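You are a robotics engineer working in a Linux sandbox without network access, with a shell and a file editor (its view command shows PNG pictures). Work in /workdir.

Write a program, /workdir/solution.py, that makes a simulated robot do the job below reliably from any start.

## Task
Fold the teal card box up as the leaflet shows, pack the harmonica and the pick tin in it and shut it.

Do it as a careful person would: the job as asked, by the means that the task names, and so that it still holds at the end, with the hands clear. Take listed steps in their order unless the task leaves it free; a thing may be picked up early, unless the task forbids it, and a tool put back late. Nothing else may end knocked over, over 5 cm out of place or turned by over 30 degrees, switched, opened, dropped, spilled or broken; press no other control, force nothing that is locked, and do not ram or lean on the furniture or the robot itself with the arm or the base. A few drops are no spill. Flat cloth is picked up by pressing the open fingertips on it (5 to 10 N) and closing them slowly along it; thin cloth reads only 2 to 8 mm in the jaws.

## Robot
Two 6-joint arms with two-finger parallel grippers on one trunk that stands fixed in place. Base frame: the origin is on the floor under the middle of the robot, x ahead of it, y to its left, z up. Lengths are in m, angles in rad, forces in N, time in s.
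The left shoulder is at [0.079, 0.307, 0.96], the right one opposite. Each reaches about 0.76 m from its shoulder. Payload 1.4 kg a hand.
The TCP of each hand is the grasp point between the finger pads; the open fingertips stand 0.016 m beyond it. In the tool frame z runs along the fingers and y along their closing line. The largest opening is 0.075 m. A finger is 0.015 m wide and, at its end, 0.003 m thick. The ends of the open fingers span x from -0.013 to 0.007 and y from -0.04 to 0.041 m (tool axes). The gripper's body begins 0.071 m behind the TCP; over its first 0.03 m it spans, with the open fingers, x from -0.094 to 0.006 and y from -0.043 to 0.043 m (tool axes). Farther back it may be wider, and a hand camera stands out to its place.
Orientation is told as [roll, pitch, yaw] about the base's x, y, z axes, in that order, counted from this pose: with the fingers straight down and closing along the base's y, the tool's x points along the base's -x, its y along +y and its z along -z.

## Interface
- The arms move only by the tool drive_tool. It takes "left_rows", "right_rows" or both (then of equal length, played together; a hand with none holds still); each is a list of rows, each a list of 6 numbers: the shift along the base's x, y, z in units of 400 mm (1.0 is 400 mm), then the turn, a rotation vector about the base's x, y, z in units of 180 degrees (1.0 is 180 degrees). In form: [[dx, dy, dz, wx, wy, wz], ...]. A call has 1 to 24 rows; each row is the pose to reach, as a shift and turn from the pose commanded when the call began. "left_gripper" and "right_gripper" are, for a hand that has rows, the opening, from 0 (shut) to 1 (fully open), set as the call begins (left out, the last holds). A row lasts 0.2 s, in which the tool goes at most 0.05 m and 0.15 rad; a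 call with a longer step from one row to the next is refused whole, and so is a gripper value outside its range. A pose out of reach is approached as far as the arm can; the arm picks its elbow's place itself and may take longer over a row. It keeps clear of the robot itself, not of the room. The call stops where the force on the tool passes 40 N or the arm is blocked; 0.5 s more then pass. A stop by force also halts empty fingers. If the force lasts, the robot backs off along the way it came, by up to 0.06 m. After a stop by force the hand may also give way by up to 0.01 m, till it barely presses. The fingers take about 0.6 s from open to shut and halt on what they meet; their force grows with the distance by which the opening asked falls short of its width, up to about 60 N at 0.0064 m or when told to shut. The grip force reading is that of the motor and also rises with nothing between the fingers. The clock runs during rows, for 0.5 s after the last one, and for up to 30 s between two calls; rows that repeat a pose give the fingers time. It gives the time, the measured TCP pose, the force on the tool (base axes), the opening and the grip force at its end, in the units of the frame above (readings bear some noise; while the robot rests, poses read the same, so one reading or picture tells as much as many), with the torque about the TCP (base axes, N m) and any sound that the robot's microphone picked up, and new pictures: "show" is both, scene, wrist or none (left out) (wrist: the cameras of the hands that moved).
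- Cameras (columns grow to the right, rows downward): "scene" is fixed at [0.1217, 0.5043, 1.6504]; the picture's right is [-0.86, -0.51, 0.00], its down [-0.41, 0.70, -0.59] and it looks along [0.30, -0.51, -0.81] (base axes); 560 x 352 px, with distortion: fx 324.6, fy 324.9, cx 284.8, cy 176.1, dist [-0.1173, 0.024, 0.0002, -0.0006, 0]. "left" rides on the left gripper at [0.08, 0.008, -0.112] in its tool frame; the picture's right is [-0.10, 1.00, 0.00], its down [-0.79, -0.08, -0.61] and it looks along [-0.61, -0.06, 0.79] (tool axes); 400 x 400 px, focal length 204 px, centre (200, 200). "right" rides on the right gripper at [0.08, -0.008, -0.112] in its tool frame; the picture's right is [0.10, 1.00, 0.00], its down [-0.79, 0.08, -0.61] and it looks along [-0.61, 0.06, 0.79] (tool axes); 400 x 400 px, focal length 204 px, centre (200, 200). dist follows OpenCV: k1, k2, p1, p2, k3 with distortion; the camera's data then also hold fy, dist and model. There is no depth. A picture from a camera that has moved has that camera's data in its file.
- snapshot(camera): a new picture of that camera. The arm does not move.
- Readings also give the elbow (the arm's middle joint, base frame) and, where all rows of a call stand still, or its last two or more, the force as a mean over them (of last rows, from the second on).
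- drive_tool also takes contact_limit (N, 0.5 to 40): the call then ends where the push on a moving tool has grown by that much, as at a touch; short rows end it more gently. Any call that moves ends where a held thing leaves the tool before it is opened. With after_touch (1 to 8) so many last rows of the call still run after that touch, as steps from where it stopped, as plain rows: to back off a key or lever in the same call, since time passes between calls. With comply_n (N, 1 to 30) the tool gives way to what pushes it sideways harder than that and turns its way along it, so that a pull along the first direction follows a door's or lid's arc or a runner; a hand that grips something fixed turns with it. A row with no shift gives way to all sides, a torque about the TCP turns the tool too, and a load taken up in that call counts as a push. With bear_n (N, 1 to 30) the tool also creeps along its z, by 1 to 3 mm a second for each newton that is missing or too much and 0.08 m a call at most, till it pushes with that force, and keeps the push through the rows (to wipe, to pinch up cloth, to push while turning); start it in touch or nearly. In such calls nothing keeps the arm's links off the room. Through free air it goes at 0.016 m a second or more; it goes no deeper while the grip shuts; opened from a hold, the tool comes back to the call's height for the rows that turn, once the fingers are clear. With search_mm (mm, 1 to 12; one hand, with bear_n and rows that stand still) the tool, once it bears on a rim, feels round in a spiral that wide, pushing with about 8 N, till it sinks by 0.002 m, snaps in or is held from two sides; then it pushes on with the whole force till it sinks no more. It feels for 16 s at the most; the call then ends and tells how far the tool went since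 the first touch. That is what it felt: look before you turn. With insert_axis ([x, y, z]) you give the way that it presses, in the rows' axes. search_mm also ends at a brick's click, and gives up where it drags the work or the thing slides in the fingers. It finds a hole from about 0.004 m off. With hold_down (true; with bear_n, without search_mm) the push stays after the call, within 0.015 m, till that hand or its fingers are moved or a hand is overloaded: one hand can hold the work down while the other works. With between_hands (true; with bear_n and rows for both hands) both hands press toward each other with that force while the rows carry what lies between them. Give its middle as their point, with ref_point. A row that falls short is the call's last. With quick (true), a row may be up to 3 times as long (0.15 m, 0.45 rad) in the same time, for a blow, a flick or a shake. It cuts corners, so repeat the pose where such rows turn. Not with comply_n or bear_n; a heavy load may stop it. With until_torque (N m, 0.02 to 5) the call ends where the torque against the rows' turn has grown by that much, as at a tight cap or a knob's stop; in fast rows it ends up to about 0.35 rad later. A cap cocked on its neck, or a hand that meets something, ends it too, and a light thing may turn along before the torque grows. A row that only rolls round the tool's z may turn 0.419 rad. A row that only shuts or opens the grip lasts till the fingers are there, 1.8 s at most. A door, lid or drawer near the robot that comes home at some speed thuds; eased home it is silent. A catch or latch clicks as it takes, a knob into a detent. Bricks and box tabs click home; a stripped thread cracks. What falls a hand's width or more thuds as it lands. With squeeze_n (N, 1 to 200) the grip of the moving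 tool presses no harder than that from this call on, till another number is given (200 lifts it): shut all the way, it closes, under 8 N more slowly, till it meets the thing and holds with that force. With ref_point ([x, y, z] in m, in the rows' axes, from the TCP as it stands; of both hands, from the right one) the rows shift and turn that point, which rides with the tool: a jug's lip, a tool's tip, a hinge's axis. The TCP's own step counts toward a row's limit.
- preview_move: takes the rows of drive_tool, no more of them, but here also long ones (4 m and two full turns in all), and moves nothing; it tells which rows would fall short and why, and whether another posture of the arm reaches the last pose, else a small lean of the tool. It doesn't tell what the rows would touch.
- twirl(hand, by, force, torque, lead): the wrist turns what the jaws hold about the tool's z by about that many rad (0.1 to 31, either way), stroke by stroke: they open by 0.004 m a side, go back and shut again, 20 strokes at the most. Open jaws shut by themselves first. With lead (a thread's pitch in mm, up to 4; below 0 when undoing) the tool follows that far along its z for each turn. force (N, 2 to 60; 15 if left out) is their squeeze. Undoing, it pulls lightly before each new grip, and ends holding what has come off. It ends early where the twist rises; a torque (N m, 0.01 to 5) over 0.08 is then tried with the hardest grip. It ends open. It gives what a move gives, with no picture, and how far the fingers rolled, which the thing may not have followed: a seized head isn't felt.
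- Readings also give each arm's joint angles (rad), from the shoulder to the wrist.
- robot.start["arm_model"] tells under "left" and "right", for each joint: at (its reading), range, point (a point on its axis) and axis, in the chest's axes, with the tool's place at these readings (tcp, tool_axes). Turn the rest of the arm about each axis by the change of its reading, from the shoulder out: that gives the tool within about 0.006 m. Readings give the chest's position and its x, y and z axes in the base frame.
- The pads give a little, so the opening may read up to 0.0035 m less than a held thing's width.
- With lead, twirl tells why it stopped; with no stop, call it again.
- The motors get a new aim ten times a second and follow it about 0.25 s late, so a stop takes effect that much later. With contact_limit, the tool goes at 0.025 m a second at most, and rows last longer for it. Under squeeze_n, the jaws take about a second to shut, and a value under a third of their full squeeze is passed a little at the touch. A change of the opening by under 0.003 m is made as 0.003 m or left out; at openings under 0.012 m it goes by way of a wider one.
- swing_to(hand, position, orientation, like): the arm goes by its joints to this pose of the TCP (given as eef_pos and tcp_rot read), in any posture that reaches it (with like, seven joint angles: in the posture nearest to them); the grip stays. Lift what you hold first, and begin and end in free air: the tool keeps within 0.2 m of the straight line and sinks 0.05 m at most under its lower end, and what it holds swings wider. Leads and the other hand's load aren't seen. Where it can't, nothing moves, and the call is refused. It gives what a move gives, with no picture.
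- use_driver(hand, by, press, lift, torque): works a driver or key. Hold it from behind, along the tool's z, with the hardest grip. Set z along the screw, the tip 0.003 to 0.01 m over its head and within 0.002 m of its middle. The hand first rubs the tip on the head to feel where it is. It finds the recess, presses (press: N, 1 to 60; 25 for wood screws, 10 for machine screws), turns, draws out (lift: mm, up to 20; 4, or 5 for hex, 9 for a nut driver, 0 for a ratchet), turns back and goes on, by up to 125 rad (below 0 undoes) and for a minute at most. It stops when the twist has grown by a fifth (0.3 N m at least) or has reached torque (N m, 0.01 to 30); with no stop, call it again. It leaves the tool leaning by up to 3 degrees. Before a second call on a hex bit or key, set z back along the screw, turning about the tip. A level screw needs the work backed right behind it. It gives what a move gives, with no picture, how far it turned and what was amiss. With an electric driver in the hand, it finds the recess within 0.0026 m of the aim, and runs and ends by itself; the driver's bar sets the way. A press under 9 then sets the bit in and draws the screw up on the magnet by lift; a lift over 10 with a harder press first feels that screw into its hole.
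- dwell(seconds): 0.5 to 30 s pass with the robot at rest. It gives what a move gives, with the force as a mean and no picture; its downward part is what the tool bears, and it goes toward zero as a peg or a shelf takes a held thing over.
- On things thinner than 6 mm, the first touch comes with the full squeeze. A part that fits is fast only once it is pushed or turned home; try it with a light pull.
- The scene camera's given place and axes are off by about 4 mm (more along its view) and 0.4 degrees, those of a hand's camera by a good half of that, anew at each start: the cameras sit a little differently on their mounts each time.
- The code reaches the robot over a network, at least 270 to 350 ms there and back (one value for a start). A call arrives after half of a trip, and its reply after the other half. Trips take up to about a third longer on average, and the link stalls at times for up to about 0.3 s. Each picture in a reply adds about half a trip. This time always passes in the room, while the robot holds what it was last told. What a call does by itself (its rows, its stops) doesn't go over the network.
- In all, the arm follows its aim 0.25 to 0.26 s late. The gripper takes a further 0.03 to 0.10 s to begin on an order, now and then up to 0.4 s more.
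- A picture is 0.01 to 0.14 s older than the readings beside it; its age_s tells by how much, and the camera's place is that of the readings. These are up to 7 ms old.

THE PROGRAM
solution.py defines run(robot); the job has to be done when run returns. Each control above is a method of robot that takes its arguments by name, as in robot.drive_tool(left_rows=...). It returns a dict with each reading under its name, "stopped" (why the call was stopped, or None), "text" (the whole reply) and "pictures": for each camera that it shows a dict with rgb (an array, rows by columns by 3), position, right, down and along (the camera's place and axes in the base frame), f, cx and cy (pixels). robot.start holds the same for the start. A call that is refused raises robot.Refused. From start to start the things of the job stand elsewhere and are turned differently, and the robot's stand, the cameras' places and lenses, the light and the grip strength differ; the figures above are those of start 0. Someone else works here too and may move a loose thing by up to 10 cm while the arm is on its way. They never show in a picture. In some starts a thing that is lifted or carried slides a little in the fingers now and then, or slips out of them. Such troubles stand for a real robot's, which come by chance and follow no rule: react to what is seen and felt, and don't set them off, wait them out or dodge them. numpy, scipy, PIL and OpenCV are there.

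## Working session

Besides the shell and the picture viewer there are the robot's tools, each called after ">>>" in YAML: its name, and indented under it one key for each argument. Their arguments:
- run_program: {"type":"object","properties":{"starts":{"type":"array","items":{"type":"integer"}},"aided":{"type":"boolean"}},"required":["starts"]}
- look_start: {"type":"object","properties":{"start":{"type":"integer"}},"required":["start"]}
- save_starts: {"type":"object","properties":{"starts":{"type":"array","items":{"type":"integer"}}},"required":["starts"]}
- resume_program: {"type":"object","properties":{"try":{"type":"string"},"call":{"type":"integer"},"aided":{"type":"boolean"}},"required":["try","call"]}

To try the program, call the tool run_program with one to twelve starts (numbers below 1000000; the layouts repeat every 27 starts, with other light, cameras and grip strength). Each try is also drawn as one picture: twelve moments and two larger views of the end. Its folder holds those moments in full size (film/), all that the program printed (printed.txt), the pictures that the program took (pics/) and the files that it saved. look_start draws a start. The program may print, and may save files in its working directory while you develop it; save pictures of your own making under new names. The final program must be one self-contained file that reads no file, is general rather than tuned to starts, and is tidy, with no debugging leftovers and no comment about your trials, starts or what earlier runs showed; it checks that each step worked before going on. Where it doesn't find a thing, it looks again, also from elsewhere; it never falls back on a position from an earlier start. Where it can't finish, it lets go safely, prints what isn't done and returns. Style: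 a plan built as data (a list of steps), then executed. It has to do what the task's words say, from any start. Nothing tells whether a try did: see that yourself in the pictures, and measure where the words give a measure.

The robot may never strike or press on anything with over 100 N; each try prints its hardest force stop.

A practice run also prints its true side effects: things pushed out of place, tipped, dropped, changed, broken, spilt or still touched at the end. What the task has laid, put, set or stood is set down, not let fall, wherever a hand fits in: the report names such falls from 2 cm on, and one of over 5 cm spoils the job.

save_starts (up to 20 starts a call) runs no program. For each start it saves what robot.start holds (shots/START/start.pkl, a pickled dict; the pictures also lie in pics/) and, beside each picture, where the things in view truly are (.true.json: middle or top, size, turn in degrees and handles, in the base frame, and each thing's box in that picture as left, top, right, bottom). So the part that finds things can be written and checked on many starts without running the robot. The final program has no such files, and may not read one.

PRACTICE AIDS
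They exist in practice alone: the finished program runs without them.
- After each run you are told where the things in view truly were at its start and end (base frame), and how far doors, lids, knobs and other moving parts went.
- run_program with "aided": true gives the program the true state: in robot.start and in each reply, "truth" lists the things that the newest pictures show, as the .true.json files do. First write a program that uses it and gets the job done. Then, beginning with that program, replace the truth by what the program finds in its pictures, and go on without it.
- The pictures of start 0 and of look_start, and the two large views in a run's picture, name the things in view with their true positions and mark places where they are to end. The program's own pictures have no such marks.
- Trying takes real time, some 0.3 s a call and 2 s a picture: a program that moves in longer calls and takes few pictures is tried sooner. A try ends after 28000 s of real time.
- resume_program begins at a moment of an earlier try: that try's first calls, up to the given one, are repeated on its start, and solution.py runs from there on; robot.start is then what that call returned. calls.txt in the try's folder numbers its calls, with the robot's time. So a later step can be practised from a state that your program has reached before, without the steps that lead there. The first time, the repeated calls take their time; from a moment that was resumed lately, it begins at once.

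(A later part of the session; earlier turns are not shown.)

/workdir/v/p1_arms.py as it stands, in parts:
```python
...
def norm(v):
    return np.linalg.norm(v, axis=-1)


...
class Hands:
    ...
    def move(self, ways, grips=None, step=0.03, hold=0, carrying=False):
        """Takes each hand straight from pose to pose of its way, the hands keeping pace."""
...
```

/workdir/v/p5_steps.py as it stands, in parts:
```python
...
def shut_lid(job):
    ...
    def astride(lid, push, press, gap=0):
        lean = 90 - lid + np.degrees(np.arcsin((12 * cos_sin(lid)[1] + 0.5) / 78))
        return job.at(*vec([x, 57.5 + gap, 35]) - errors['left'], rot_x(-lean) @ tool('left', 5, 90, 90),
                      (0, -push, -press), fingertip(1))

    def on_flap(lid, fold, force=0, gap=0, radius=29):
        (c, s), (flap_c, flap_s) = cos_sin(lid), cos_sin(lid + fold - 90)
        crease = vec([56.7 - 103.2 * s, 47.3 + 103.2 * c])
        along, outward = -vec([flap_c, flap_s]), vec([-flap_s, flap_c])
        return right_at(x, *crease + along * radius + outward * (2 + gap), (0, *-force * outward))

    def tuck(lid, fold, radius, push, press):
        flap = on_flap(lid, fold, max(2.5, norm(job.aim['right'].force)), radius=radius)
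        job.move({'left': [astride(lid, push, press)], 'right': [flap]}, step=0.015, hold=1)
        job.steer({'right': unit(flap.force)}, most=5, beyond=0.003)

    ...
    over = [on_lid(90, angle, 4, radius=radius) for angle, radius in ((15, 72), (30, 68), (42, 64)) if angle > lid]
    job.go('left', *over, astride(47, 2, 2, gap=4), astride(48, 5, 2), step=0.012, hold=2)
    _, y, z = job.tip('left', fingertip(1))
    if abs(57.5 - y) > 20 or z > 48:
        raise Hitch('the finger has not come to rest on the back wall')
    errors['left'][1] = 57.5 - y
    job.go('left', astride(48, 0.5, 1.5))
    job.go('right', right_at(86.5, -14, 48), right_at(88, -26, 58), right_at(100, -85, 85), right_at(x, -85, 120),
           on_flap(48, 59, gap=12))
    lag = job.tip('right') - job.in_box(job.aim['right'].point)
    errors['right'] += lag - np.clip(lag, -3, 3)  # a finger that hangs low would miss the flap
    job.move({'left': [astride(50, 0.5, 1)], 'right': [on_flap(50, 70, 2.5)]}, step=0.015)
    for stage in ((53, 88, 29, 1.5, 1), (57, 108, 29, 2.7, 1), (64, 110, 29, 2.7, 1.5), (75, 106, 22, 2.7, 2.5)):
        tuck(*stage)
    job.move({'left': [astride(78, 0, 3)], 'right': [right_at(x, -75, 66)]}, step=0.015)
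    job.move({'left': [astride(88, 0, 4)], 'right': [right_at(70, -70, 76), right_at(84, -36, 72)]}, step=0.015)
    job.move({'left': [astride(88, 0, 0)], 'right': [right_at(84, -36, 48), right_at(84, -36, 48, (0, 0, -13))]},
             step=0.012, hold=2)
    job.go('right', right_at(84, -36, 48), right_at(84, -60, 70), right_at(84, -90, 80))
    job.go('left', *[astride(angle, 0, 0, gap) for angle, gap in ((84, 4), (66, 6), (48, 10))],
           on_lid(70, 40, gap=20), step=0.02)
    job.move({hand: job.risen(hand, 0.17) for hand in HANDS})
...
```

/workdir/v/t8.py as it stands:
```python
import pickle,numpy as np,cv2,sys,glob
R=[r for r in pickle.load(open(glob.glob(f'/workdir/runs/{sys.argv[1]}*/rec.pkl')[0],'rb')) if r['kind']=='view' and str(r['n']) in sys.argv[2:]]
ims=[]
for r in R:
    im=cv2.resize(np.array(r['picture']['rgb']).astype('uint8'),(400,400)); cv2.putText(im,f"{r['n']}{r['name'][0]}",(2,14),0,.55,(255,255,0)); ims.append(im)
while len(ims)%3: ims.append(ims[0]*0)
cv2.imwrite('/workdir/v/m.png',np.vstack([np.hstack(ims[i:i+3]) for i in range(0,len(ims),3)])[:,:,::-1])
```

```bash
cd /workdir; grep -v '!!' runs/109_start187/log.txt | cut -c1-170 | head -70
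```

```text
resume /workdir/runs/107_start187/state_298.pkl
== [298] shut the lid (real 0s)
#299 626s l 50,203,180 aim 50,203,180 f 0,0,0 w75.0 | r 87,-45,115 aim 86,-40,120 f 0,0,0 w0.0 | 
      spy (372,-18,-1.0) lf=59 
   SIGHT -1,4,4
#304 631s r 95,-24,44 aim 87,-18,44 f 1,-0,-14 w0.0 | 
      spy (372,-17,-1.0) lf=59 
#308 634s l 52,156,63 aim 51,156,61 f 0,0,0 w75.0 | 
      spy (372,-17,-1.0) lf=59 
#312 638s l 48,50,117 aim 51,51,119 f -0,-1,-0 w75.0 | 
      spy (372,-17,-1.0) rbe=90 bw=90 l=6 lf=59 
#316 643s l 49,54,41 aim 51,53,35 f 0,-5,-2 w75.0 | 
      spy (372,-18,0.0) rbe=90 bw=90 l=43 lf=59 
#320 645s l 50,55,39 aim 51,54,35 f 0,-0,-2 w75.0 | 
      spy (372,-18,0.0) rbe=90 bw=90 l=44 lf=59 
#324 650s r 52,-62,110 aim 51,-56,118 f 0,0,0 w0.0 | 
      spy (372,-19,0.0) rbe=90 lbe=90 bw=90 l=44 lf=59 
#328 653s l 50,51,39 aim 51,54,35 f 0,-0,-1 w75.0 | r 50,-55,91 aim 51,-50,102 f -0,1,-2 w0.0 | 
      spy (372,-21,-1.0) rbe=90 lbe=90 bw=90 l=46 lf=59 
#332 656s l 51,48,41 aim 51,54,35 f -0,-1,-1 w75.0 | r 51,-51,80 aim 51,-47,89 f -0,2,-2 w0.0 | 
      spy (372,-27,-4.0) rbe=90 lbe=90 bw=90 l=44 lf=60 
#336 658s r 52,-52,81 aim 51,-47,89 f 0,1,-1 w0.0 | 
      spy (372,-27,-4.0) rbe=90 lbe=90 bw=90 l=44 lf=60 
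#340 661s l 52,47,43 aim 51,54,35 f -0,-3,-1 w75.0 | r 52,-49,71 aim 51,-41,77 f -0,2,-1 w0.0 | 
      spy (373,-29,-3.0) rbe=90 lbe=90 bw=90 l=46 lf=72 
#344 664s r 52,-47,68 aim 51,-41,77 f -0,5,-1 w0.0 | 
      spy (373,-29,-3.0) rbe=90 lbe=90 bw=90 l=46 lf=76 
#348 666s r 52,-47,68 aim 51,-41,77 f -0,5,-1 w0.0 | 
      spy (373,-29,-3.0) rbe=90 lbe=90 bw=90 l=46 lf=76 
#352 669s r 52,-47,68 aim 51,-41,77 f -0,5,-1 w0.0 | 
      spy (373,-29,-3.0) rbe=90 lbe=90 bw=90 l=46 lf=76 
#356 672s r 52,-47,68 aim 51,-41,77 f -0,5,-1 w0.0 | 
      spy (373,-29,-3.0) rbe=90 lbe=90 bw=90 l=46 lf=76 
#360 675s l 51,49,47 aim 51,54,35 f -0,-3,-2 w75.0 | r 52,-47,58 aim 51,-43,65 f 0,5,-1 w0.0 | 
      spy (373,-30,-3.0) rbe=90 lbe=90 bw=90 l=49 lf=84 
#364 677s r 52,-47,58 aim 51,-43,65 f -0,5,-1 w0.0 | 
      spy (373,-30,-3.0) rbe=90 lbe=90 bw=90 l=49 lf=84 
#368 680s r 52,-47,57 aim 51,-43,65 f 0,5,-1 w0.0 | 
      spy (373,-30,-3.0) rbe=90 lbe=90 bw=90 l=49 lf=84 
#372 683s r 52,-47,57 aim 51,-43,65 f 0,5,-1 w0.0 | 
      spy (373,-30,-3.0) rbe=90 lbe=90 bw=90 l=49 lf=84 
#376 685s r 52,-47,57 aim 51,-43,65 f 0,5,-1 w0.0 | 
      spy (373,-30,-3.0) rbe=90 lbe=90 bw=90 l=49 lf=85 
#380 688s l 51,49,51 aim 51,54,35 f -0,-3,-2 w74.7 | r 53,-53,42 aim 51,-46,53 f 0,5,0 w0.0 | 
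      spy (373,-31,-3.0) rbe=90 lbe=90 bw=90 l=56 lf=86 
#384 691s r 53,-53,43 aim 51,-46,53 f -0,5,0 w0.0 | 
      spy (373,-31,-3.0) bw=90 l=57 lf=86 
#388 694s r 53,-53,43 aim 51,-46,53 f 0,5,0 w0.0 | 
      spy (373,-31,-3.0) bw=90 l=57 lf=86 
#392 696s r 53,-53,43 aim 51,-46,53 f 0,5,0 w0.0 | 
      spy (373,-32,-3.0) bw=90 l=57 lf=86 
#396 699s r 53,-53,42 aim 51,-46,53 f 0,5,0 w0.0 | 
      spy (373,-32,-3.0) bw=90 l=57 lf=86 
#400 702s l 52,44,44 aim 51,54,35 f 0,0,-3 w75.0 | r 52,-84,54 aim 51,-77,67 f 0,0,0 w0.0 | 
      spy (373,-41,-3.0) bw=85 l=71 lf=41 
#404 705s l 59,54,40 aim 51,54,35 f 0,0,-4 w75.0 | r 83,-54,60 aim 85,-38,73 f 0,0,0 w0.0 | 
      spy (385,-31,9.0) bw=87 l=88 lf=-51 
#408 710s l 57,56,41 aim 51,54,35 f 0,0,0 w75.0 | r 88,-52,46 aim 85,-38,49 f 0,0,-13 w0.0 | 
      spy (385,-29,10.0) bw=87 l=88 lf=-44 
#412 713s r 84,-97,70 aim 85,-92,81 f 0,0,0 w0.0 | 
      spy (384,-29,10.0) bw=87 l=88 lf=-6 
#416 718s l 52,63,116 aim 51,64,119 f 0,0,0 w75.0 | 
      spy (384,-29,9.0) bw=53 l=52 lf=-6 
#420 721s l 51,90,167 aim 51,90,170 f 0,0,0 w75.0 | r 85,-96,159 aim 85,-92,170 f 0,0,0 w0.0 | 
      spy (384,-29,9.0) bw=52 l=52 lf=-6 
#424 726s l 60,89,179 aim 60,90,180 f 0,0,0 w0.0 | r 2,-94,174 aim 0,-90,180 f 0,0,0 w0.0 | 
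      spy (384,-29,9.0) bw=52 l=52 lf=-6 llw=93 
   TRUE (384,-29,9.0) rs=89 ls=89 rbe=86 lbe=86 fw=89 wt=85 bw=52 l=52 lf=-6 rlw=93 llw=93  
   err (12.1,1.7,0.3) rlw+3 llw+3 [3.5s] share 0.95
FAILED shut the lid
```

```bash
cd /workdir; sed -n 1,60p v/p2_card.py; python3 v/t8.py 109 325 326 327 329 330 331 333 334 335 341 342 343; for d in runs/107_*; do echo $d $(grep -m1 "shut the lid" $d/log.txt); done
```

```text
# ---------------------------------------------------------------- the card box

THICKNESS = 0.0016
Panel = namedtuple('Panel', 'parent crease axis outline')


def mirrored(outline):
    return [(-x, y) for x, y in outline[::-1]]


def across(half):
    return half + mirrored(half)


SIDE_WALL = [(86.5, -53.3), (134, -53.3), (134, 53.3), (86.5, 53.3)]
FRONT_EAR = [(89, -53.3), (89, -111.6), (122.3, -111.6), (132.2, -92), (132.2, -53.3)]
BACK_EAR = [(89, 53.3), (131.8, 53.3), (131.8, 87.4), (122.1, 106.5), (89, 106.5)]
WING = [(82, 108), (90, 110), (99.5, 117.9), (109.4, 130.7), (120.8, 151.8), (120.8, 184.2), (82, 200.2)]
PANELS = {
    'base': Panel(None, (0, 0), (1, 0), across([(86.5, -56.5), (86.5, 56.7)])),
    'right side': Panel('base', (86.5, 0), (0, -1), SIDE_WALL),
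    'left side': Panel('base', (-86.5, 0), (0, 1), mirrored(SIDE_WALL)),
    'right front ear': Panel('right side', (110, -53.3), (-1, 0), FRONT_EAR),
    'left front ear': Panel('left side', (-110, -53.3), (-1, 0), mirrored(FRONT_EAR)),
    'right back ear': Panel('right side', (110, 53.3), (1, 0), BACK_EAR),
    'left back ear': Panel('left side', (-110, 53.3), (1, 0), mirrored(BACK_EAR)),
    'front wall': Panel('base', (0, -56.5), (-1, 0), across([(87, -103.8), (87, -56.5)])),
    'wall top': Panel('front wall', (0, -103.8), (-1, 0), across([(84.5, -110.5), (84.5, -103.8)])),
    'inner wall': Panel('wall top', (0, -110.5), (-1, 0), across([(81.5, -155.5), (84.4, -110.5)])),
    'back wall': Panel('base', (0, 56.7), (1, 0), across([(87, 56.7), (87, 103.6)])),
    'lid': Panel('back wall', (0, 103.6), (1, 0), across([(83, 103.6), (83, 206.8)])),
    'lid flap': Panel('lid', (0, 206.8), (1, 0), across([(77.3, 206.8), (65.6, 245.2)])),
    'right lid wing': Panel('lid', (82, 155), (0, -1), WING),
    'left lid wing': Panel('lid', (-82, 155), (0, 1), mirrored(WING)),
}
NAMES = list(PANELS)
BLANK_MIDDLE = vec([0, 0.044, 0])

# The box's state is a vector: x, y, yaw, and then the angle of each panel's crease.
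SLOT = {name: 2 + index for index, name in enumerate(NAMES) if index}
LOCKED = {'left side': 89, 'right side': 89, 'left front ear': 90, 'right front ear': 90,
          'front wall': 89.5, 'wall top': 87, 'inner wall': 92}


def flat_blank(x, y, yaw):
    return np.r_[x, y, yaw, np.zeros(len(SLOT))]


def refolded(state, angles):
    state = state.copy()
    for panel, angle in angles.items():
        state[SLOT[panel]] = np.radians(angle)
    return state


def is_standing(state):
    """Whether the front wall stands upright, which it only does with the inner wall locked."""
    return state[SLOT['front wall']] > np.radians(80)
runs/107_start163 == [271] shut the lid (real 1263s)
runs/107_start169 == [282] shut the lid (real 1255s)
runs/107_start175 == [311] shut the lid (real 1410s)
runs/107_start177 == [290] shut the lid (real 1283s)
runs/107_start179 == [274] shut the lid (real 1180s)
runs/107_start184 == [291] shut the lid (real 1395s)
runs/107_start185 == [284] shut the lid (real 1234s)
runs/107_start187 == [298] shut the lid (real 1322s)
runs/107_start188 == [275] shut the lid (real 1264s)
runs/107_start204 == [286] shut the lid (real 1288s)
```

View /workdir/v/m.png

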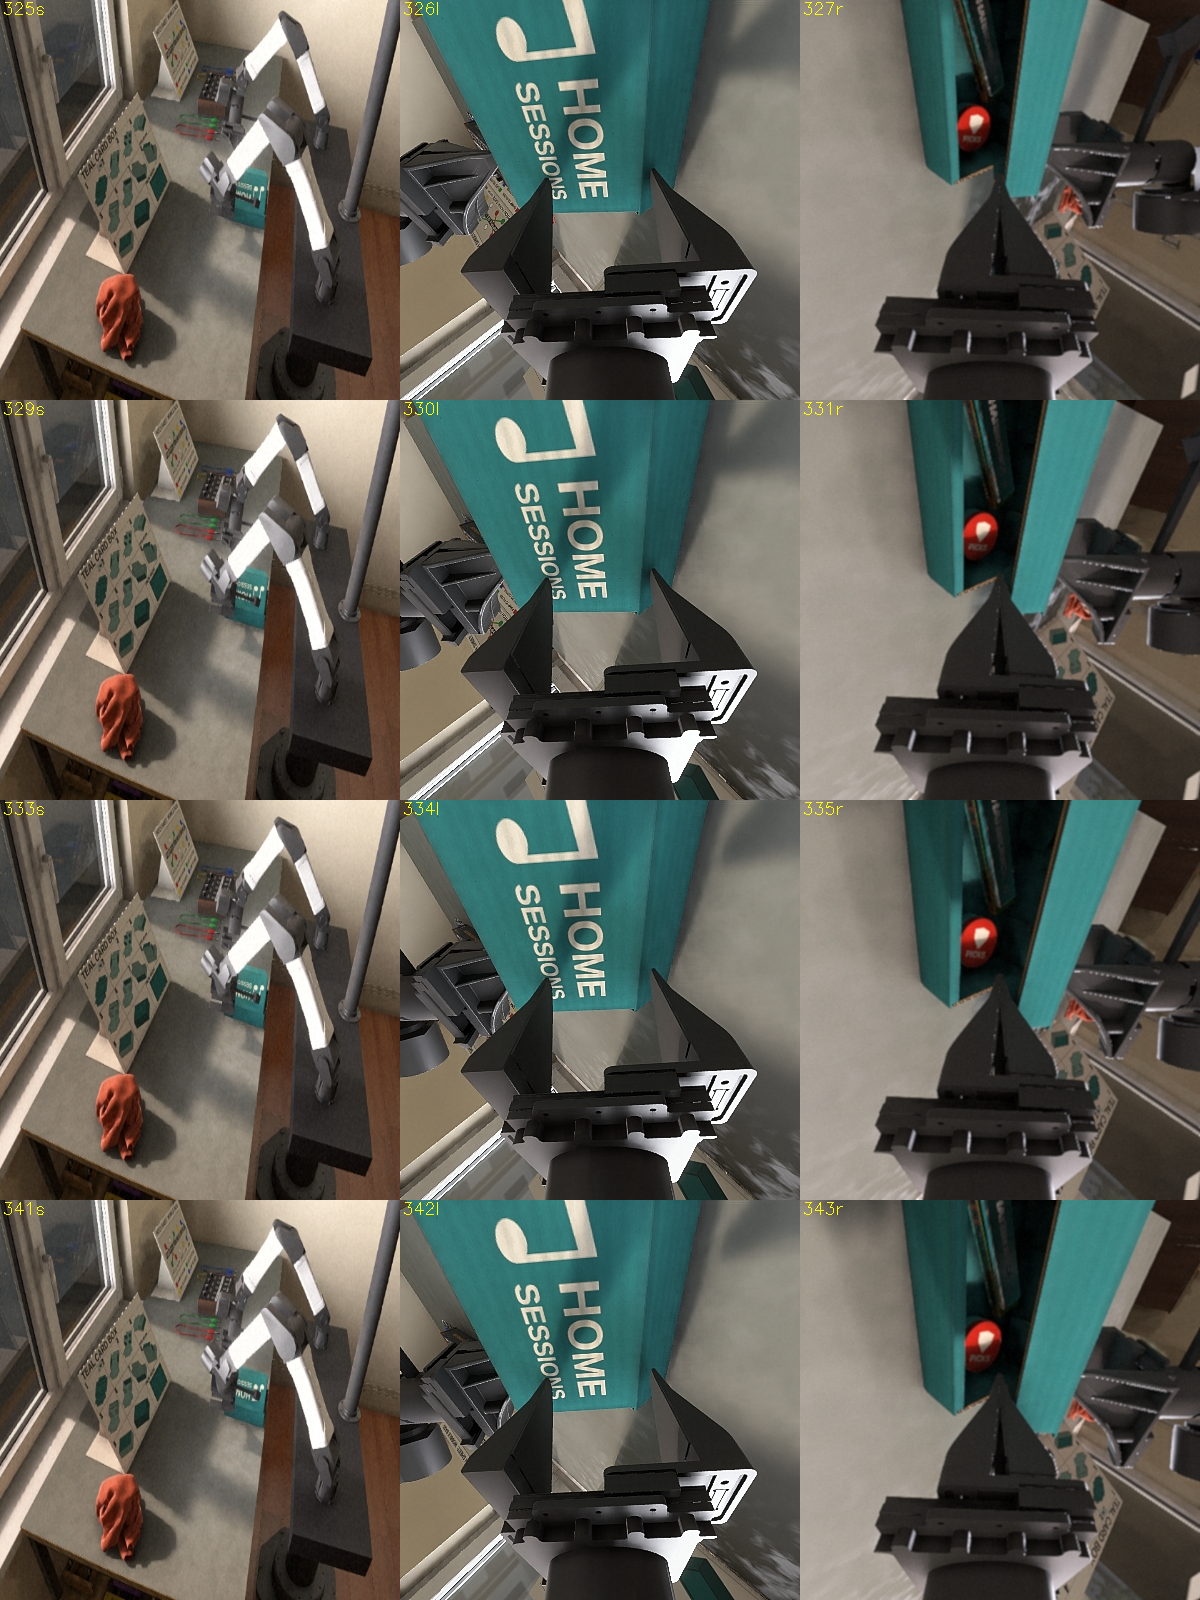

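```bash
cd /workdir; python3 - <<'E'
p='v/p5_steps.py'; s=open(p).read()
old=s[s.index("           on_flap(48, 59, gap=12))"):s.index("        tuck(*stage)")]
new='''           on_flap(46, 59, gap=12, radius=18))
    job.move({'left': [astride(50, 0.5, 1)], 'right': [on_flap(50, 70, 2.5, radius=22)]}, step=0.015)
    for stage in ((53, 88, 27, 1.5, 1), (57, 108, 29, 2.7, 1), (64, 110, 29, 2.7, 1.5), (75, 106, 22, 2.7, 2.5)):
'''
s=s.replace(old,new)
s=s.replace("def on_flap(lid, fold, force=0, gap=0, radius=29):","def on_flap(lid, fold, radius, force=0, gap=0):")
s=s.replace("flap = on_flap(lid, fold, max(2.5, norm(job.aim['right'].force)), radius=radius)","flap = on_flap(lid, fold, radius, max(2.5, norm(job.aim['right'].force)))")
s=s.replace("on_flap(46, 59, gap=12, radius=18)","on_flap(46, 59, 18, gap=12)").replace("on_flap(50, 70, 2.5, radius=22)","on_flap(50, 70, 22, 2.5)")
open(p,'w').write(s)
E
v/mk "resume='auto',tries=1,spy=['shut'],cams=['right']"
```

```text
(no output)
```

>>> resume_program:
  try: "107_start187"
  call: 298
  aided: true

```text
start 187: the program ran to its end; ended at 679 s after 45 calls; force stops 0; side effects: none; picture: runs/110_start187/film.png
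truly, at the start (base frame, m): teal card box middle [0.503, 0.124, 0.751], turned -54.0 degrees; harmonica middle [0.54, 0.378, 0.76], turned -34.0 degrees; teal card box inside top [0.504, 0.125, 0.753], turned -54.0 degrees; pick tin middle [0.543, -0.181, 0.759], turned -54.0 degrees; teal card box left front ear middle [0.371, 0.165, 0.751], turned to -0.0 degrees (shut 90.0, open 0.0); teal card box left side middle [0.438, 0.213, 0.751], turned to -0.0 degrees (shut 90.0, open 0.0); teal card box inner wall middle [0.394, 0.046, 0.751], turned to -0.0 degrees (shut 90.0, open 0.0); teal card box wall top middle [0.416, 0.061, 0.751], turned to -0.0 degrees (shut 90.0, open 0.0); teal card box front wall middle [0.438, 0.077, 0.751], turned to -0.0 degrees (shut 90.0, open 0.0); teal card box left back ear middle [0.503, 0.26, 0.751], turned to 0.0 degrees (shut 90.0, open 0.0); teal card box right front ear middle [0.5, -0.014, 0.751], turned to -0.0 degrees (shut 90.0, open 0.0); teal card box back wall middle [0.568, 0.171, 0.751], turned to -0.0 degrees (shut 90.0, open 0.0); green plug middle [0.612, -0.424, 0.757], turned 90.0 degrees; green plug middle [0.612, -0.466, 0.757], turned 90.0 degrees; red plug middle [0.612, -0.383, 0.757], turned 90.0 degrees; teal card box right side middle [0.567, 0.035, 0.751], turned to -0.0 degrees (shut 90.0, open 0.0)
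truly, at the end (base frame, m): teal card box wall top middle [0.37, -0.077, 0.799], turned to 85.4 degrees (shut 90.0, open 0.0); teal card box front wall middle [0.37, -0.081, 0.775], turned to 89.4 degrees (shut 90.0, open 0.0); teal card box inner wall middle [0.37, -0.074, 0.776], turned to 93.7 degrees (shut 90.0, open 0.0); teal card box lid flap middle [0.37, -0.069, 0.777], turned to 85.8 degrees (shut 90.0, open 0.0); teal card box lid middle [0.371, -0.017, 0.797], turned to 93.8 degrees (shut 90.0, open 0.0); teal card box back wall middle [0.372, 0.034, 0.775], turned to 87.4 degrees (shut 90.0, open 0.0); teal card box right side middle [0.458, -0.025, 0.775], turned to 89.4 degrees (shut 90.0, open 0.0); teal card box left side middle [0.284, -0.023, 0.775], turned to 89.4 degrees (shut 90.0, open 0.0); red plug middle [0.612, -0.341, 0.757], turned 90.0 degrees; red plug middle [0.612, -0.383, 0.757], turned 90.0 degrees; green plug middle [0.612, -0.424, 0.757], turned 90.0 degrees; box leaflet middle [0.856, 0.13, 0.883], turned -95.0 degrees
truly, parts that move: teal card box left front ear turns from 90 (shut) to 0 (open) degrees: -0 at the start, -0 to -0 on the way, -0 at the end; teal card box left side turns from 90 (shut) to 0 (open) degrees: -0 at the start, -0 to 89.4 on the way, 89.4 at the end; teal card box inner wall turns from 90 (shut) to 0 (open) degrees: -0 at the start, -0 to 93.7 on the way, 93.7 at the end; teal card box wall top turns from 90 (shut) to 0 (open) degrees: -0 at the start, -0 to 85.4 on the way, 85.4 at the end; teal card box front wall turns from 90 (shut) to 0 (open) degrees: -0 at the start, -0 to 89.4 on the way, 89.4 at the end; teal card box left back ear turns from 90 (shut) to 0 (open) degrees: 0 at the start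, 0 to 90.7 on the way, 89.4 at the end; teal card box right front ear turns from 90 (shut) to 0 (open) degrees: -0 at the start, -0 to -0 on the way, -0 at the end; teal card box back wall turns from 90 (shut) to 0 (open) degrees: -0 at the start, -0 to 90.5 on the way, 87.4 at the end
ALL DONE
```

```bash
cd /workdir; grep -v '!!' runs/110_start187/log.txt | cut -c1-170 | tail -n +14
```

```text
#310 640s l 48,55,38 aim 51,53,35 f 0,-0,-2 w75.0 | 
      spy (371,-19,0.0) rbe=90 lbe=90 bw=90 l=44 lf=59 
#312 644s r 49,-50,114 aim 51,-43,125 f 0,0,0 w0.0 | 
      spy (371,-20,0.0) rbe=90 lbe=90 bw=90 l=44 lf=59 
#314 646s l 49,52,37 aim 51,53,35 f 0,-0,-1 w75.0 | r 52,-51,97 aim 51,-47,101 f -0,1,-2 w0.0 | 
      spy (371,-21,0.0) rbe=90 lbe=90 bw=90 l=50 lf=76 
#316 648s l 49,52,34 aim 51,53,35 f -0,-1,-1 w75.0 | r 52,-51,84 aim 51,-49,87 f -0,2,-2 w0.0 | 
      spy (371,-21,0.0) rbe=90 lbe=90 bw=90 l=55 lf=86 
#318 650s l 49,51,35 aim 51,53,35 f -0,-3,-1 w75.0 | r 51,-47,75 aim 51,-44,73 f -0,2,-1 w0.0 | 
      spy (371,-21,0.0) rbe=90 lbe=90 bw=90 l=58 lf=98 
#320 652s r 52,-46,72 aim 51,-44,73 f -0,4,-1 w0.0 | 
      spy (371,-21,0.0) rbe=90 lbe=90 bw=90 l=58 lf=102 
#322 653s r 50,-44,71 aim 51,-44,73 f -0,5,-1 w0.0 | 
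      spy (371,-21,0.0) rbe=90 lbe=90 bw=90 l=58 lf=106 
#324 655s l 49,51,37 aim 51,53,35 f -0,-3,-2 w75.0 | r 50,-45,60 aim 51,-46,61 f 0,5,-1 w0.0 | 
      spy (371,-21,0.0) rbe=90 lbe=90 bw=90 l=63 lf=110 
#326 657s l 49,51,37 aim 51,53,35 f -0,-3,-2 w75.0 | r 50,-48,48 aim 51,-49,49 f 0,5,0 w0.0 | 
      spy (371,-21,0.0) rbe=90 lbe=90 bw=90 l=74 lf=107 
#328 660s l 48,52,35 aim 51,53,35 f 0,0,-3 w75.0 | r 49,-84,53 aim 51,-80,63 f 0,0,0 w0.0 | 
      spy (371,-24,-1.0) rbe=89 lbe=89 bw=87 l=82 lf=94 
#330 662s l 49,53,32 aim 51,53,35 f 0,0,-4 w75.0 | r 85,-47,65 aim 85,-41,69 f 0,0,0 w0.0 | 
      spy (371,-24,-1.0) rbe=91 lbe=91 bw=88 l=93 lf=87 llw=93 
#332 665s l 49,52,35 aim 51,53,35 f 0,0,0 w75.0 | r 88,-47,44 aim 85,-41,45 f 0,0,-13 w0.0 | 
      spy (371,-24,-1.0) rbe=89 lbe=89 bw=87 l=94 lf=86 llw=93 
#334 668s r 83,-99,67 aim 85,-95,77 f 0,0,0 w0.0 | 
      spy (371,-24,-1.0) rbe=89 lbe=89 bw=87 l=94 lf=86 llw=93 
#336 671s l 51,61,117 aim 51,63,119 f 0,0,0 w75.0 | 
      spy (371,-24,-1.0) rbe=89 lbe=89 bw=87 l=94 lf=86 llw=93 
#338 673s l 50,89,166 aim 51,89,170 f 0,0,0 w75.0 | r 84,-98,161 aim 85,-95,170 f 0,0,0 w0.0 | 
      spy (371,-24,-1.0) rbe=89 lbe=89 bw=87 l=94 lf=86 llw=93 
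#340 678s l 59,90,178 aim 60,90,180 f 0,0,0 w0.0 | r 2,-95,173 aim 0,-90,180 f 0,0,0 w0.0 | 
      spy (371,-24,-1.0) rbe=89 lbe=89 bw=87 l=94 lf=86 llw=93 
   TRUE (371,-24,-1.0) rs=89 ls=89 rbe=89 lbe=89 fw=89 wt=85 iw=94 bw=87 l=94 lf=86 rlw=93  
   err (12.8,0.7,0.2) rbe-6 lbe-7 [1.8s] share 0.95
ALL DONE
PRINT ALL DONE
real 112s
```

```bash
cd /workdir; awk 'length>120' v/p[1-6]_*.py; v/mk "spy=['shut'],cams=['right']"
```

```text
(no output)
```

>>> run_program:
  starts: [216,218,220,222,224,225,227,230,234,237,240,187]
  aided: true

```text
start 216: the program ran to its end; ended at 687 s after 340 calls; force stops 1, the hardest at 40 N; side effects: none; picture: runs/111_start216/film.png
truly, at the start (base frame, m): teal card box middle [0.449, -0.129, 0.751], turned -131.0 degrees; harmonica middle [0.522, 0.126, 0.76], turned -89.0 degrees; teal card box inside top [0.451, -0.13, 0.753], turned -131.0 degrees; pick tin middle [0.477, -0.379, 0.759], turned -96.0 degrees; teal card box right side middle [0.377, -0.212, 0.751], turned to -0.0 degrees (shut 90.0, open 0.0); teal card box right back ear middle [0.438, -0.264, 0.751], turned to 0.0 degrees (shut 90.0, open 0.0); teal card box right front ear middle [0.315, -0.158, 0.751], turned to -0.0 degrees (shut 90.0, open 0.0); teal card box right lid wing middle [0.504, -0.307, 0.751], turned to 0.0 degrees (shut 90.0, open 0.0); teal card box back wall middle [0.51, -0.181, 0.751], turned to -0.0 degrees (shut 90.0, open 0.0); teal card box front wall middle [0.389, -0.076, 0.751], turned to -0.0 degrees (shut 90.0, open 0.0); teal card box lid middle [0.567, -0.23, 0.751], turned to -0.0 degrees (shut 90.0, open 0.0); teal card box wall top middle [0.368, -0.059, 0.751], turned to -0.0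 degrees (shut 90.0, open 0.0); teal card box inner wall middle [0.348, -0.041, 0.751], turned to -0.0 degrees (shut 90.0, open 0.0); teal card box lid flap middle [0.62, -0.276, 0.751], turned to 0.0 degrees (shut 90.0, open 0.0); teal card box left side middle [0.521, -0.045, 0.751], turned to -0.0 degrees (shut 90.0, open 0.0); teal card box left back ear middle [0.582, -0.098, 0.751], turned to 0.0 degrees (shut 90.0, open 0.0)
truly, at the end (base frame, m): teal card box wall top middle [0.386, -0.077, 0.799], turned to 86.6 degrees (shut 90.0, open 0.0); teal card box front wall middle [0.386, -0.081, 0.775], turned to 89.4 degrees (shut 90.0, open 0.0); teal card box lid flap middle [0.387, -0.069, 0.777], turned to 85.8 degrees (shut 90.0, open 0.0); teal card box inner wall middle [0.387, -0.074, 0.776], turned to 92.5 degrees (shut 90.0, open 0.0); teal card box lid middle [0.388, -0.017, 0.797], turned to 93.8 degrees (shut 90.0, open 0.0); teal card box back wall middle [0.389, 0.034, 0.775], turned to 87.4 degrees (shut 90.0, open 0.0); teal card box right side middle [0.475, -0.026, 0.775], turned to 89.4 degrees (shut 90.0, open 0.0); teal card box left side middle [0.301, -0.022, 0.775], turned to 89.4 degrees (shut 90.0, open 0.0); orange t-shirt middle [0.735, 0.269, 0.784], its own corners (two of the hem, then the upper outer ends) [[0.814, 0.273, 0.751], [0.744, 0.261, 0.751], [0.681, 0.364, 0.751], [0.788, 0.207, 0.751]], the middle of its top edge [0.654, 0.281, 0.76], 17% lying open; box leaflet middle [0.844, -0.051, 0.883], turned -92.0 degrees
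truly, parts that move: teal card box right side turns from 90 (shut) to 0 (open) degrees: -0 at the start, -0.1 to 144.8 on the way, 89.4 at the end; teal card box right back ear turns from 90 (shut) to 0 (open) degrees: 0 at the start, -23.8 to 150.5 on the way, 89.4 at the end; teal card box right front ear turns from 90 (shut) to 0 (open) degrees: -0 at the start, -23.9 to 148.4 on the way, 89.6 at the end; teal card box right lid wing turns from 90 (shut) to 0 (open) degrees: 0 at the start, 0 to 172 on the way, 93.1 at the end; teal card box back wall turns from 90 (shut) to 0 (open) degrees: -0 at the start, -0.2 to 90.5 on the way, 87.4 at the end; teal card box front wall turns from 90 (shut) to 0 (open) degrees: -0 at the start, -0 to 91.9 on the way, 89.4 at the end; teal card box lid turns from 90 (shut) to 0 (open) degrees: -0 at the start, -1.3 to 93.8 on the way, 93.8 at the end; teal card box wall top turns from 90 (shut) to 0 (open) degrees: -0 at the start, -0 to 93.3 on the way, 86.6 at the end
ALL DONE

start 218: the program ran to its end; ended at 669 s after 329 calls; force stops 0; side effects: none; picture: runs/111_start218/film.png
truly, at the start (base frame, m): teal card box middle [0.443, -0.044, 0.751], turned -142.0 degrees; harmonica middle [0.459, 0.218, 0.76], turned 85.0 degrees; teal card box inside top [0.444, -0.046, 0.753], turned -142.0 degrees; pick tin middle [0.456, -0.331, 0.759], turned -96.0 degrees; teal card box right side middle [0.356, -0.112, 0.751], turned to -0.0 degrees (shut 90.0, open 0.0); teal card box right front ear middle [0.305, -0.046, 0.751], turned to -0.0 degrees (shut 90.0, open 0.0); teal card box right back ear middle [0.405, -0.175, 0.751], turned to 0.0 degrees (shut 90.0, open 0.0); teal card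 box right lid wing middle [0.461, -0.23, 0.751], turned to 0.0 degrees (shut 90.0, open 0.0); teal card box front wall middle [0.394, 0.019, 0.751], turned to -0.0 degrees (shut 90.0, open 0.0); teal card box back wall middle [0.492, -0.108, 0.751], turned to -0.0 degrees (shut 90.0, open 0.0); teal card box wall top middle [0.377, 0.04, 0.751], turned to -0.0 degrees (shut 90.0, open 0.0); teal card box inner wall middle [0.361, 0.061, 0.751], turned to -0.0 degrees (shut 90.0, open 0.0); teal card box lid middle [0.538, -0.167, 0.751], turned to -0.0 degrees (shut 90.0, open 0.0); teal card box left side middle [0.53, 0.023, 0.751], turned to -0.0 degrees (shut 90.0, open 0.0); teal card box lid flap middle [0.581, -0.223, 0.751], turned to 0.0 degrees (shut 90.0, open 0.0); teal card box left front ear middle [0.479, 0.088, 0.751], turned to -0.0 degrees (shut 90.0, open 0.0)
truly, at the end (base frame, m): teal card box wall top middle [0.392, -0.073, 0.799], turned to 87.6 degrees (shut 90.0, open 0.0); teal card box front wall middle [0.392, -0.076, 0.775], turned to 89.4 degrees (shut 90.0, open 0.0); teal card box inner wall middle [0.392, -0.069, 0.776], turned to 91.5 degrees (shut 90.0, open 0.0); teal card box lid flap middle [0.392, -0.064, 0.777], turned to 85.5 degrees (shut 90.0, open 0.0); teal card box lid middle [0.392, -0.012, 0.797], turned to 94.1 degrees (shut 90.0, open 0.0); teal card box back wall middle [0.392, 0.038, 0.775], turned to 87.4 degrees (shut 90.0, open 0.0); teal card box right side middle [0.479, -0.019, 0.775], turned to 89.5 degrees (shut 90.0, open 0.0); teal card box left side middle [0.306, -0.019, 0.775], turned to 89.5 degrees (shut 90.0, open 0.0); orange t-shirt middle [0.685, 0.319, 0.784], its own corners (two of the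 hem, then the upper outer ends) [[0.764, 0.323, 0.751], [0.694, 0.311, 0.751], [0.631, 0.414, 0.751], [0.738, 0.257, 0.751]], the middle of its top edge [0.604, 0.331, 0.76], 17% lying open; box leaflet middle [0.807, -0.211, 0.883], turned -97.0 degrees
truly, parts that move: teal card box right side turns from 90 (shut) to 0 (open) degrees: -0 at the start, -0.1 to 144.5 on the way, 89.5 at the end; teal card box right front ear turns from 90 (shut) to 0 (open) degrees: -0 at the start, -23.1 to 145.5 on the way, 89.6 at the end; teal card box right back ear turns from 90 (shut) to 0 (open) degrees: 0 at the start, -23.1 to 149.5 on the way, 89.4 at the end; teal card box right lid wing turns from 90 (shut) to 0 (open) degrees: 0 at the start, 0 to 172 on the way, 93.2 at the end; teal card box front wall turns from 90 (shut) to 0 (open) degrees: -0 at the start, -0 to 92.6 on the way, 89.4 at the end; teal card box back wall turns from 90 (shut) to 0 (open) degrees: -0 at the start, -0.4 to 90.5 on the way, 87.4 at the end; teal card box wall top turns from 90 (shut) to 0 (open) degrees: -0 at the start, -0 to 98.5 on the way, 87.6 at the end; teal card box inner wall turns from 90 (shut) to 0 (open) degrees: -0 at the start, -0 to 109.7 on the way, 91.5 at the end
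ALL DONE

start 220: the program ran to its end; ended at 673 s after 334 calls; force stops 0; side effects: none; picture: runs/111_start220/film.png
truly, at the start (base frame, m): teal card box middle [0.408, -0.1, 0.751], turned -115.0 degrees; harmonica middle [0.434, 0.149, 0.76], turned -122.0 degrees; teal card box inside top [0.41, -0.1, 0.753], turned -115.0 degrees; pick tin middle [0.441, -0.326, 0.759], turned -82.0 degrees; green plug middle [0.562, -0.574, 0.757], turned 90.0 degrees; red plug middle [0.562, -0.533, 0.757], turned 90.0 degrees; green plug middle [0.562, -0.616, 0.757], turned 90.0 degrees; red plug middle [0.562, -0.491, 0.757], turned 90.0 degrees; patch synthesizer middle [0.602, -0.78, 0.779], turned -90.0 degrees; synthesizer tune knob middle [0.658, -0.696, 0.814], turned to 135.0 degrees (shut 0.0, open 270.0); teal card box right back ear middle [0.435, -0.233, 0.751], turned to 0.0 degrees (shut 90.0, open 0.0); teal card box right side middle [0.362, -0.2, 0.751], turned to -0.0 degrees (shut 90.0, open 0.0); teal card box right lid wing middle [0.51, -0.256, 0.751], turned to 0.0 degrees (shut 90.0, open 0.0)
truly, at the end (base frame, m): teal card box inside top [0.388, -0.023, 0.753], turned 1.0 degrees; teal card box wall top middle [0.388, -0.078, 0.799], turned to 87.1 degrees (shut 90.0, open 0.0); teal card box front wall middle [0.388, -0.082, 0.775], turned to 89.4 degrees (shut 90.0, open 0.0); teal card box lid flap middle [0.388, -0.07, 0.777], turned to 85.8 degrees (shut 90.0, open 0.0); teal card box inner wall middle [0.388, -0.075, 0.776], turned to 92.0 degrees (shut 90.0, open 0.0); teal card box lid middle [0.388, -0.018, 0.797], turned to 93.8 degrees (shut 90.0, open 0.0); teal card box back wall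 middle [0.387, 0.033, 0.775], turned to 87.4 degrees (shut 90.0, open 0.0); teal card box right side middle [0.474, -0.024, 0.775], turned to 89.4 degrees (shut 90.0, open 0.0); teal card box left side middle [0.301, -0.026, 0.775], turned to 89.4 degrees (shut 90.0, open 0.0); orange t-shirt middle [0.685, 0.319, 0.784], its own corners (two of the hem, then the upper outer ends) [[0.764, 0.323, 0.751], [0.694, 0.311, 0.751], [0.631, 0.414, 0.751], [0.738, 0.257, 0.751]], the middle of its top edge [0.604, 0.331, 0.76], 17% lying open; box leaflet middle [0.786, -0.051, 0.883], turned -94.0 degrees
truly, parts that move: synthesizer tune knob turns from 0 (shut) to 270 (open) degrees: 135 at the start, 135 to 135 on the way, 135 at the end; teal card box right back ear turns from 90 (shut) to 0 (open) degrees: 0 at the start, -21.4 to 150.2 on the way, 89.4 at the end; teal card box right side turns from 90 (shut) to 0 (open) degrees: -0 at the start, -0.1 to 143.8 on the way, 89.4 at the end; teal card box right lid wing turns from 90 (shut) to 0 (open) degrees: 0 at the start, 0 to 172 on the way, 93 at the end; teal card box left front ear turns from 90 (shut) to 0 (open) degrees: -0 at the start, -19 to 148.5 on the way, 89.6 at the end; teal card box left side turns from 90 (shut) to 0 (open) degrees: -0 at the start, -0 to 143 on the way, 89.4 at the end; teal card box left back ear turns from 90 (shut) to 0 (open) degrees: 0 at the start, -19 to 150.9 on the way, 89.4 at the end; teal card box inner wall turns from 90 (shut) to 0 (open) degrees: -0 at the start, -0 to 108.7 on the way, 92 at the end
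ALL DONE

start 222: the program ran to its end; ended at 662 s after 333 calls; force stops 0; side effects: none; picture: runs/111_start222/film.png
truly, at the start (base frame, m): teal card box middle [0.507, -0.113, 0.751], turned -114.0 degrees; harmonica middle [0.522, 0.142, 0.76], turned -154.0 degrees; teal card box inside top [0.509, -0.114, 0.753], turned -114.0 degrees; pick tin middle [0.544, -0.314, 0.759], turned -92.0 degrees; teal card box right front ear middle [0.386, -0.179, 0.751], turned to -0.0 degrees (shut 90.0, open 0.0); teal card box right side middle [0.461, -0.214, 0.751], turned to -0.0 degrees (shut 90.0, open 0.0); red plug middle [0.612, -0.491, 0.757], turned 90.0 degrees; red plug middle [0.612, -0.533, 0.757], turned 90.0 degrees; green plug middle [0.612, -0.574, 0.757], turned 90.0 degrees
truly, at the end (base frame, m): teal card box wall top middle [0.383, -0.083, 0.799], turned to 87.8 degrees (shut 90.0, open 0.0); teal card box front wall middle [0.383, -0.086, 0.775], turned to 89.4 degrees (shut 90.0, open 0.0); teal card box lid flap middle [0.383, -0.074, 0.777], turned to 85.7 degrees (shut 90.0, open 0.0); teal card box inner wall middle [0.383, -0.079, 0.776], turned to 91.3 degrees (shut 90.0, open 0.0); teal card box lid middle [0.383, -0.022, 0.797], turned to 93.9 degrees (shut 90.0, open 0.0); teal card box back wall middle [0.382, 0.029, 0.775], turned to 87.4 degrees (shut 90.0, open 0.0); teal card box right side middle [0.469, -0.029, 0.775], turned to 89.5 degrees (shut 90.0, open 0.0); teal card box left side middle [0.296, -0.029, 0.775], turned to 89.5 degrees (shut 90.0, open 0.0); orange t-shirt middle [0.735, 0.319, 0.784], its own corners (two of the hem, then the upper outer ends) [[0.814, 0.323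, 0.751], [0.744, 0.311, 0.751], [0.681, 0.414, 0.751], [0.788, 0.257, 0.751]], the middle of its top edge [0.654, 0.331, 0.76], 17% lying open
truly, parts that move: teal card box right front ear turns from 90 (shut) to 0 (open) degrees: -0 at the start, -23.3 to 148.2 on the way, 89.6 at the end; teal card box right side turns from 90 (shut) to 0 (open) degrees: -0 at the start, -0.1 to 144.5 on the way, 89.5 at the end; teal card box left front ear turns from 90 (shut) to 0 (open) degrees: -0 at the start, -24.3 to 148.8 on the way, 89.6 at the end; teal card box inner wall turns from 90 (shut) to 0 (open) degrees: -0 at the start, -0 to 110 on the way, 91.3 at the end; teal card box left side turns from 90 (shut) to 0 (open) degrees: -0 at the start, -0.2 to 144.9 on the way, 89.5 at the end; teal card box wall top turns from 90 (shut) to 0 (open) degrees: -0 at the start, -0 to 97.1 on the way, 87.8 at the end; teal card box front wall turns from 90 (shut) to 0 (open) degrees: -0 at the start, -0 to 92 on the way, 89.4 at the end; teal card box left back ear turns from 90 (shut) to 0 (open) degrees: 0 at the start, -24.3 to 149.3 on the way, 89.4 at the end
ALL DONE

start 224: the program ran to its end; ended at 670 s after 326 calls; force stops 1, the hardest at 40 N; side effects: none; picture: runs/111_start224/film.png
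truly, at the start (base frame, m): teal card box middle [0.469, 0.039, 0.751], turned -118.0 degrees; harmonica middle [0.46, 0.296, 0.76], turned 103.0 degrees; teal card box inside top [0.471, 0.038, 0.753], turned -118.0 degrees; pick tin middle [0.468, -0.205, 0.759], turned -104.0 degrees; red plug middle [0.612, -0.433, 0.757], turned 90.0 degrees; green plug middle [0.612, -0.474, 0.757], turned 90.0 degrees; red plug middle [0.612, -0.391, 0.757], turned 90.0 degrees; green plug middle [0.612, -0.516, 0.757], turned 90.0 degrees; teal card box left front ear middle [0.449, 0.175, 0.751], turned to -0.0 degrees (shut 90.0, open 0.0)
truly, at the end (base frame, m): teal card box wall top middle [0.38, -0.081, 0.799], turned to 87.0 degrees (shut 90.0, open 0.0); teal card box front wall middle [0.38, -0.084, 0.775], turned to 89.4 degrees (shut 90.0, open 0.0); teal card box lid flap middle [0.38, -0.073, 0.777], turned to 85.8 degrees (shut 90.0, open 0.0); teal card box inner wall middle [0.38, -0.077, 0.776], turned to 92.2 degrees (shut 90.0, open 0.0); teal card box lid middle [0.38, -0.02, 0.797], turned to 93.8 degrees (shut 90.0, open 0.0); teal card box back wall middle [0.381, 0.03, 0.775], turned to 87.4 degrees (shut 90.0, open 0.0); teal card box right side middle [0.467, -0.028, 0.775], turned to 89.5 degrees (shut 90.0, open 0.0); teal card box left side middle [0.294, -0.027, 0.775], turned to 89.4 degrees (shut 90.0, open 0.0); red plug middle [0.612, -0.391, 0.757], turned 90.0 degrees; red plug middle [0.612, -0.433, 0.757], turned 90.0 degrees; box leaflet middle [0.837, -0.075, 0.883], turned -101.0 degrees
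truly, parts that move: teal card box left front ear turns from 90 (shut) to 0 (open) degrees: -0 at the start, -14.8 to 147.8 on the way, 89.6 at the end; teal card box inner wall turns from 90 (shut) to 0 (open) degrees: -0 at the start, -0 to 108.1 on the way, 92.2 at the end; teal card box wall top turns from 90 (shut) to 0 (open) degrees: -0 at the start, -0 to 97.4 on the way, 87 at the end; teal card box front wall turns from 90 (shut) to 0 (open) degrees: -0 at the start, -0 to 92.3 on the way, 89.4 at the end; teal card box left side turns from 90 (shut) to 0 (open) degrees: -0 at the start, -0 to 141.6 on the way, 89.4 at the end; teal card box left back ear turns from 90 (shut) to 0 (open) degrees: 0 at the start, -14.7 to 151 on the way, 89.4 at the end; teal card box right front ear turns from 90 (shut) to 0 (open) degrees: -0 at the start, -24.6 to 149 on the way, 89.6 at the end; teal card box back wall turns from 90 (shut) to 0 (open) degrees: -0 at the start, -0.2 to 90.5 on the way, 87.4 at the end
ALL DONE

start 225: the program ran to its end; ended at 662 s after 334 calls; force stops 0; side effects: none; picture: runs/111_start225/film.png
truly, at the start (base frame, m): teal card box middle [0.485, -0.03, 0.751], turned -108.0 degrees; harmonica middle [0.451, 0.216, 0.76], turned -29.0 degrees; teal card box inside top [0.487, -0.031, 0.753], turned -108.0 degrees; pick tin middle [0.405, -0.237, 0.759], turned -103.0 degrees; red plug middle [0.562, -0.483, 0.757], turned 90.0 degrees; red plug middle [0.562, -0.441, 0.757], turned 90.0 degrees; green plug middle [0.562, -0.524, 0.757], turned 90.0 degrees; green plug middle [0.562, -0.566, 0.757], turned 90.0 degrees; teal card box right front ear middle [0.373, -0.109, 0.751], turned to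 -0.0 degrees (shut 90.0, open 0.0); teal card box right side middle [0.451, -0.135, 0.751], turned to -0.0 degrees (shut 90.0, open 0.0); teal card box left front ear middle [0.442, 0.1, 0.751], turned to -0.0 degrees (shut 90.0, open 0.0)
truly, at the end (base frame, m): teal card box wall top middle [0.389, -0.071, 0.799], turned to 86.8 degrees (shut 90.0, open 0.0); teal card box front wall middle [0.389, -0.074, 0.775], turned to 89.4 degrees (shut 90.0, open 0.0); teal card box lid flap middle [0.389, -0.063, 0.777], turned to 85.8 degrees (shut 90.0, open 0.0); teal card box inner wall middle [0.389, -0.067, 0.776], turned to 92.3 degrees (shut 90.0, open 0.0); teal card box lid middle [0.389, -0.01, 0.797], turned to 93.8 degrees (shut 90.0, open 0.0); teal card box back wall middle [0.388, 0.04, 0.775], turned to 87.4 degrees (shut 90.0, open 0.0); teal card box right side middle [0.475, -0.017, 0.775], turned to 89.5 degrees (shut 90.0, open 0.0); teal card box left side middle [0.302, -0.018, 0.775], turned to 89.4 degrees (shut 90.0, open 0.0); orange t-shirt middle [0.685, 0.369, 0.784], its own corners (two of the hem, then the upper outer ends) [[0.764, 0.373, 0.751], [0.694, 0.361, 0.751], [0.631, 0.464, 0.751], [0.738, 0.307, 0.751]], the middle of its top edge [0.604, 0.381, 0.76], 17% lying open; red plug middle [0.562, -0.441, 0.757], turned 90.0 degrees; box leaflet middle [0.865, 0.013, 0.883], turned -84.0 degrees
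truly, parts that move: teal card box right front ear turns from 90 (shut) to 0 (open) degrees: -0 at the start, -21.8 to 149 on the way, 89.6 at the end; teal card box right side turns from 90 (shut) to 0 (open) degrees: -0 at the start, -0 to 144 on the way, 89.5 at the end; teal card box left front ear turns from 90 (shut) to 0 (open) degrees: -0 at the start, -16.9 to 148 on the way, 89.6 at the end; teal card box left side turns from 90 (shut) to 0 (open) degrees: -0 at the start, -0.1 to 142.2 on the way, 89.4 at the end; teal card box inner wall turns from 90 (shut) to 0 (open) degrees: -0 at the start, -0 to 107.9 on the way, 92.3 at the end; teal card box wall top turns from 90 (shut) to 0 (open) degrees: -0 at the start, -0 to 96.7 on the way, 86.8 at the end; teal card box front wall turns from 90 (shut) to 0 (open) degrees: -0 at the start, -0 to 92.5 on the way, 89.4 at the end; teal card box left back ear turns from 90 (shut) to 0 (open) degrees: 0 at the start, -16.9 to 150.6 on the way, 89.4 at the end
ALL DONE

start 227: the program ran to its end; ended at 713 s after 355 calls; force stops 0; side effects: none; picture: runs/111_start227/film.png
truly, at the start (base frame, m): teal card box middle [0.505, 0.017, 0.751], turned -152.0 degrees; harmonica middle [0.491, 0.293, 0.76], turned -26.0 degrees; teal card box inside top [0.506, 0.015, 0.753], turned -152.0 degrees; pick tin middle [0.475, -0.259, 0.759], turned -88.0 degrees; teal card box right side middle [0.408, -0.036, 0.751], turned to -0.0 degrees (shut 90.0, open 0.0); teal card box right front ear middle [0.369, 0.037, 0.751], turned to -0.0 degrees (shut 90.0, open 0.0); teal card box right back ear middle [0.446, -0.106, 0.751], turned to 0.0 degrees (shut 90.0, open 0.0); teal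 card box inner wall middle [0.441, 0.134, 0.751], turned to -0.0 degrees (shut 90.0, open 0.0); teal card box wall top middle [0.454, 0.111, 0.751], turned to -0.0 degrees (shut 90.0, open 0.0); teal card box front wall middle [0.467, 0.087, 0.751], turned to -0.0 degrees (shut 90.0, open 0.0); teal card box right lid wing middle [0.492, -0.169, 0.751], turned to 0.0 degrees (shut 90.0, open 0.0); teal card box back wall middle [0.543, -0.054, 0.751], turned to -0.0 degrees (shut 90.0, open 0.0); teal card box left front ear middle [0.563, 0.141, 0.751], turned to -0.0 degrees (shut 90.0, open 0.0); teal card box lid middle [0.578, -0.12, 0.751], turned to -0.0 degrees (shut 90.0, open 0.0); teal card box left side middle [0.602, 0.069, 0.751], turned to -0.0 degrees (shut 90.0, open 0.0); teal card box lid flap middle [0.612, -0.182, 0.751], turned to 0.0 degrees (shut 90.0, open 0.0)
truly, at the end (base frame, m): teal card box wall top middle [0.39, -0.081, 0.799], turned to 88.1 degrees (shut 90.0, open 0.0); teal card box front wall middle [0.39, -0.085, 0.775], turned to 89.4 degrees (shut 90.0, open 0.0); teal card box inner wall middle [0.39, -0.077, 0.776], turned to 91.0 degrees (shut 90.0, open 0.0); teal card box lid flap middle [0.39, -0.073, 0.776], turned to 85.4 degrees (shut 90.0, open 0.0); teal card box lid middle [0.389, -0.021, 0.797], turned to 94.3 degrees (shut 90.0, open 0.0); teal card box back wall middle [0.387, 0.03, 0.775], turned to 87.4 degrees (shut 90.0, open 0.0); teal card box right side middle [0.475, -0.026, 0.775], turned to 89.6 degrees (shut 90.0, open 0.0); teal card box left side middle [0.302, -0.03, 0.775], turned to 89.6 degrees (shut 90.0, open 0.0); orange t-shirt middle [0.735, 0.369, 0.784], its own corners (two of the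 hem, then the upper outer ends) [[0.814, 0.373, 0.751], [0.744, 0.361, 0.751], [0.681, 0.464, 0.751], [0.788, 0.307, 0.751]], the middle of its top edge [0.654, 0.381, 0.76], 17% lying open
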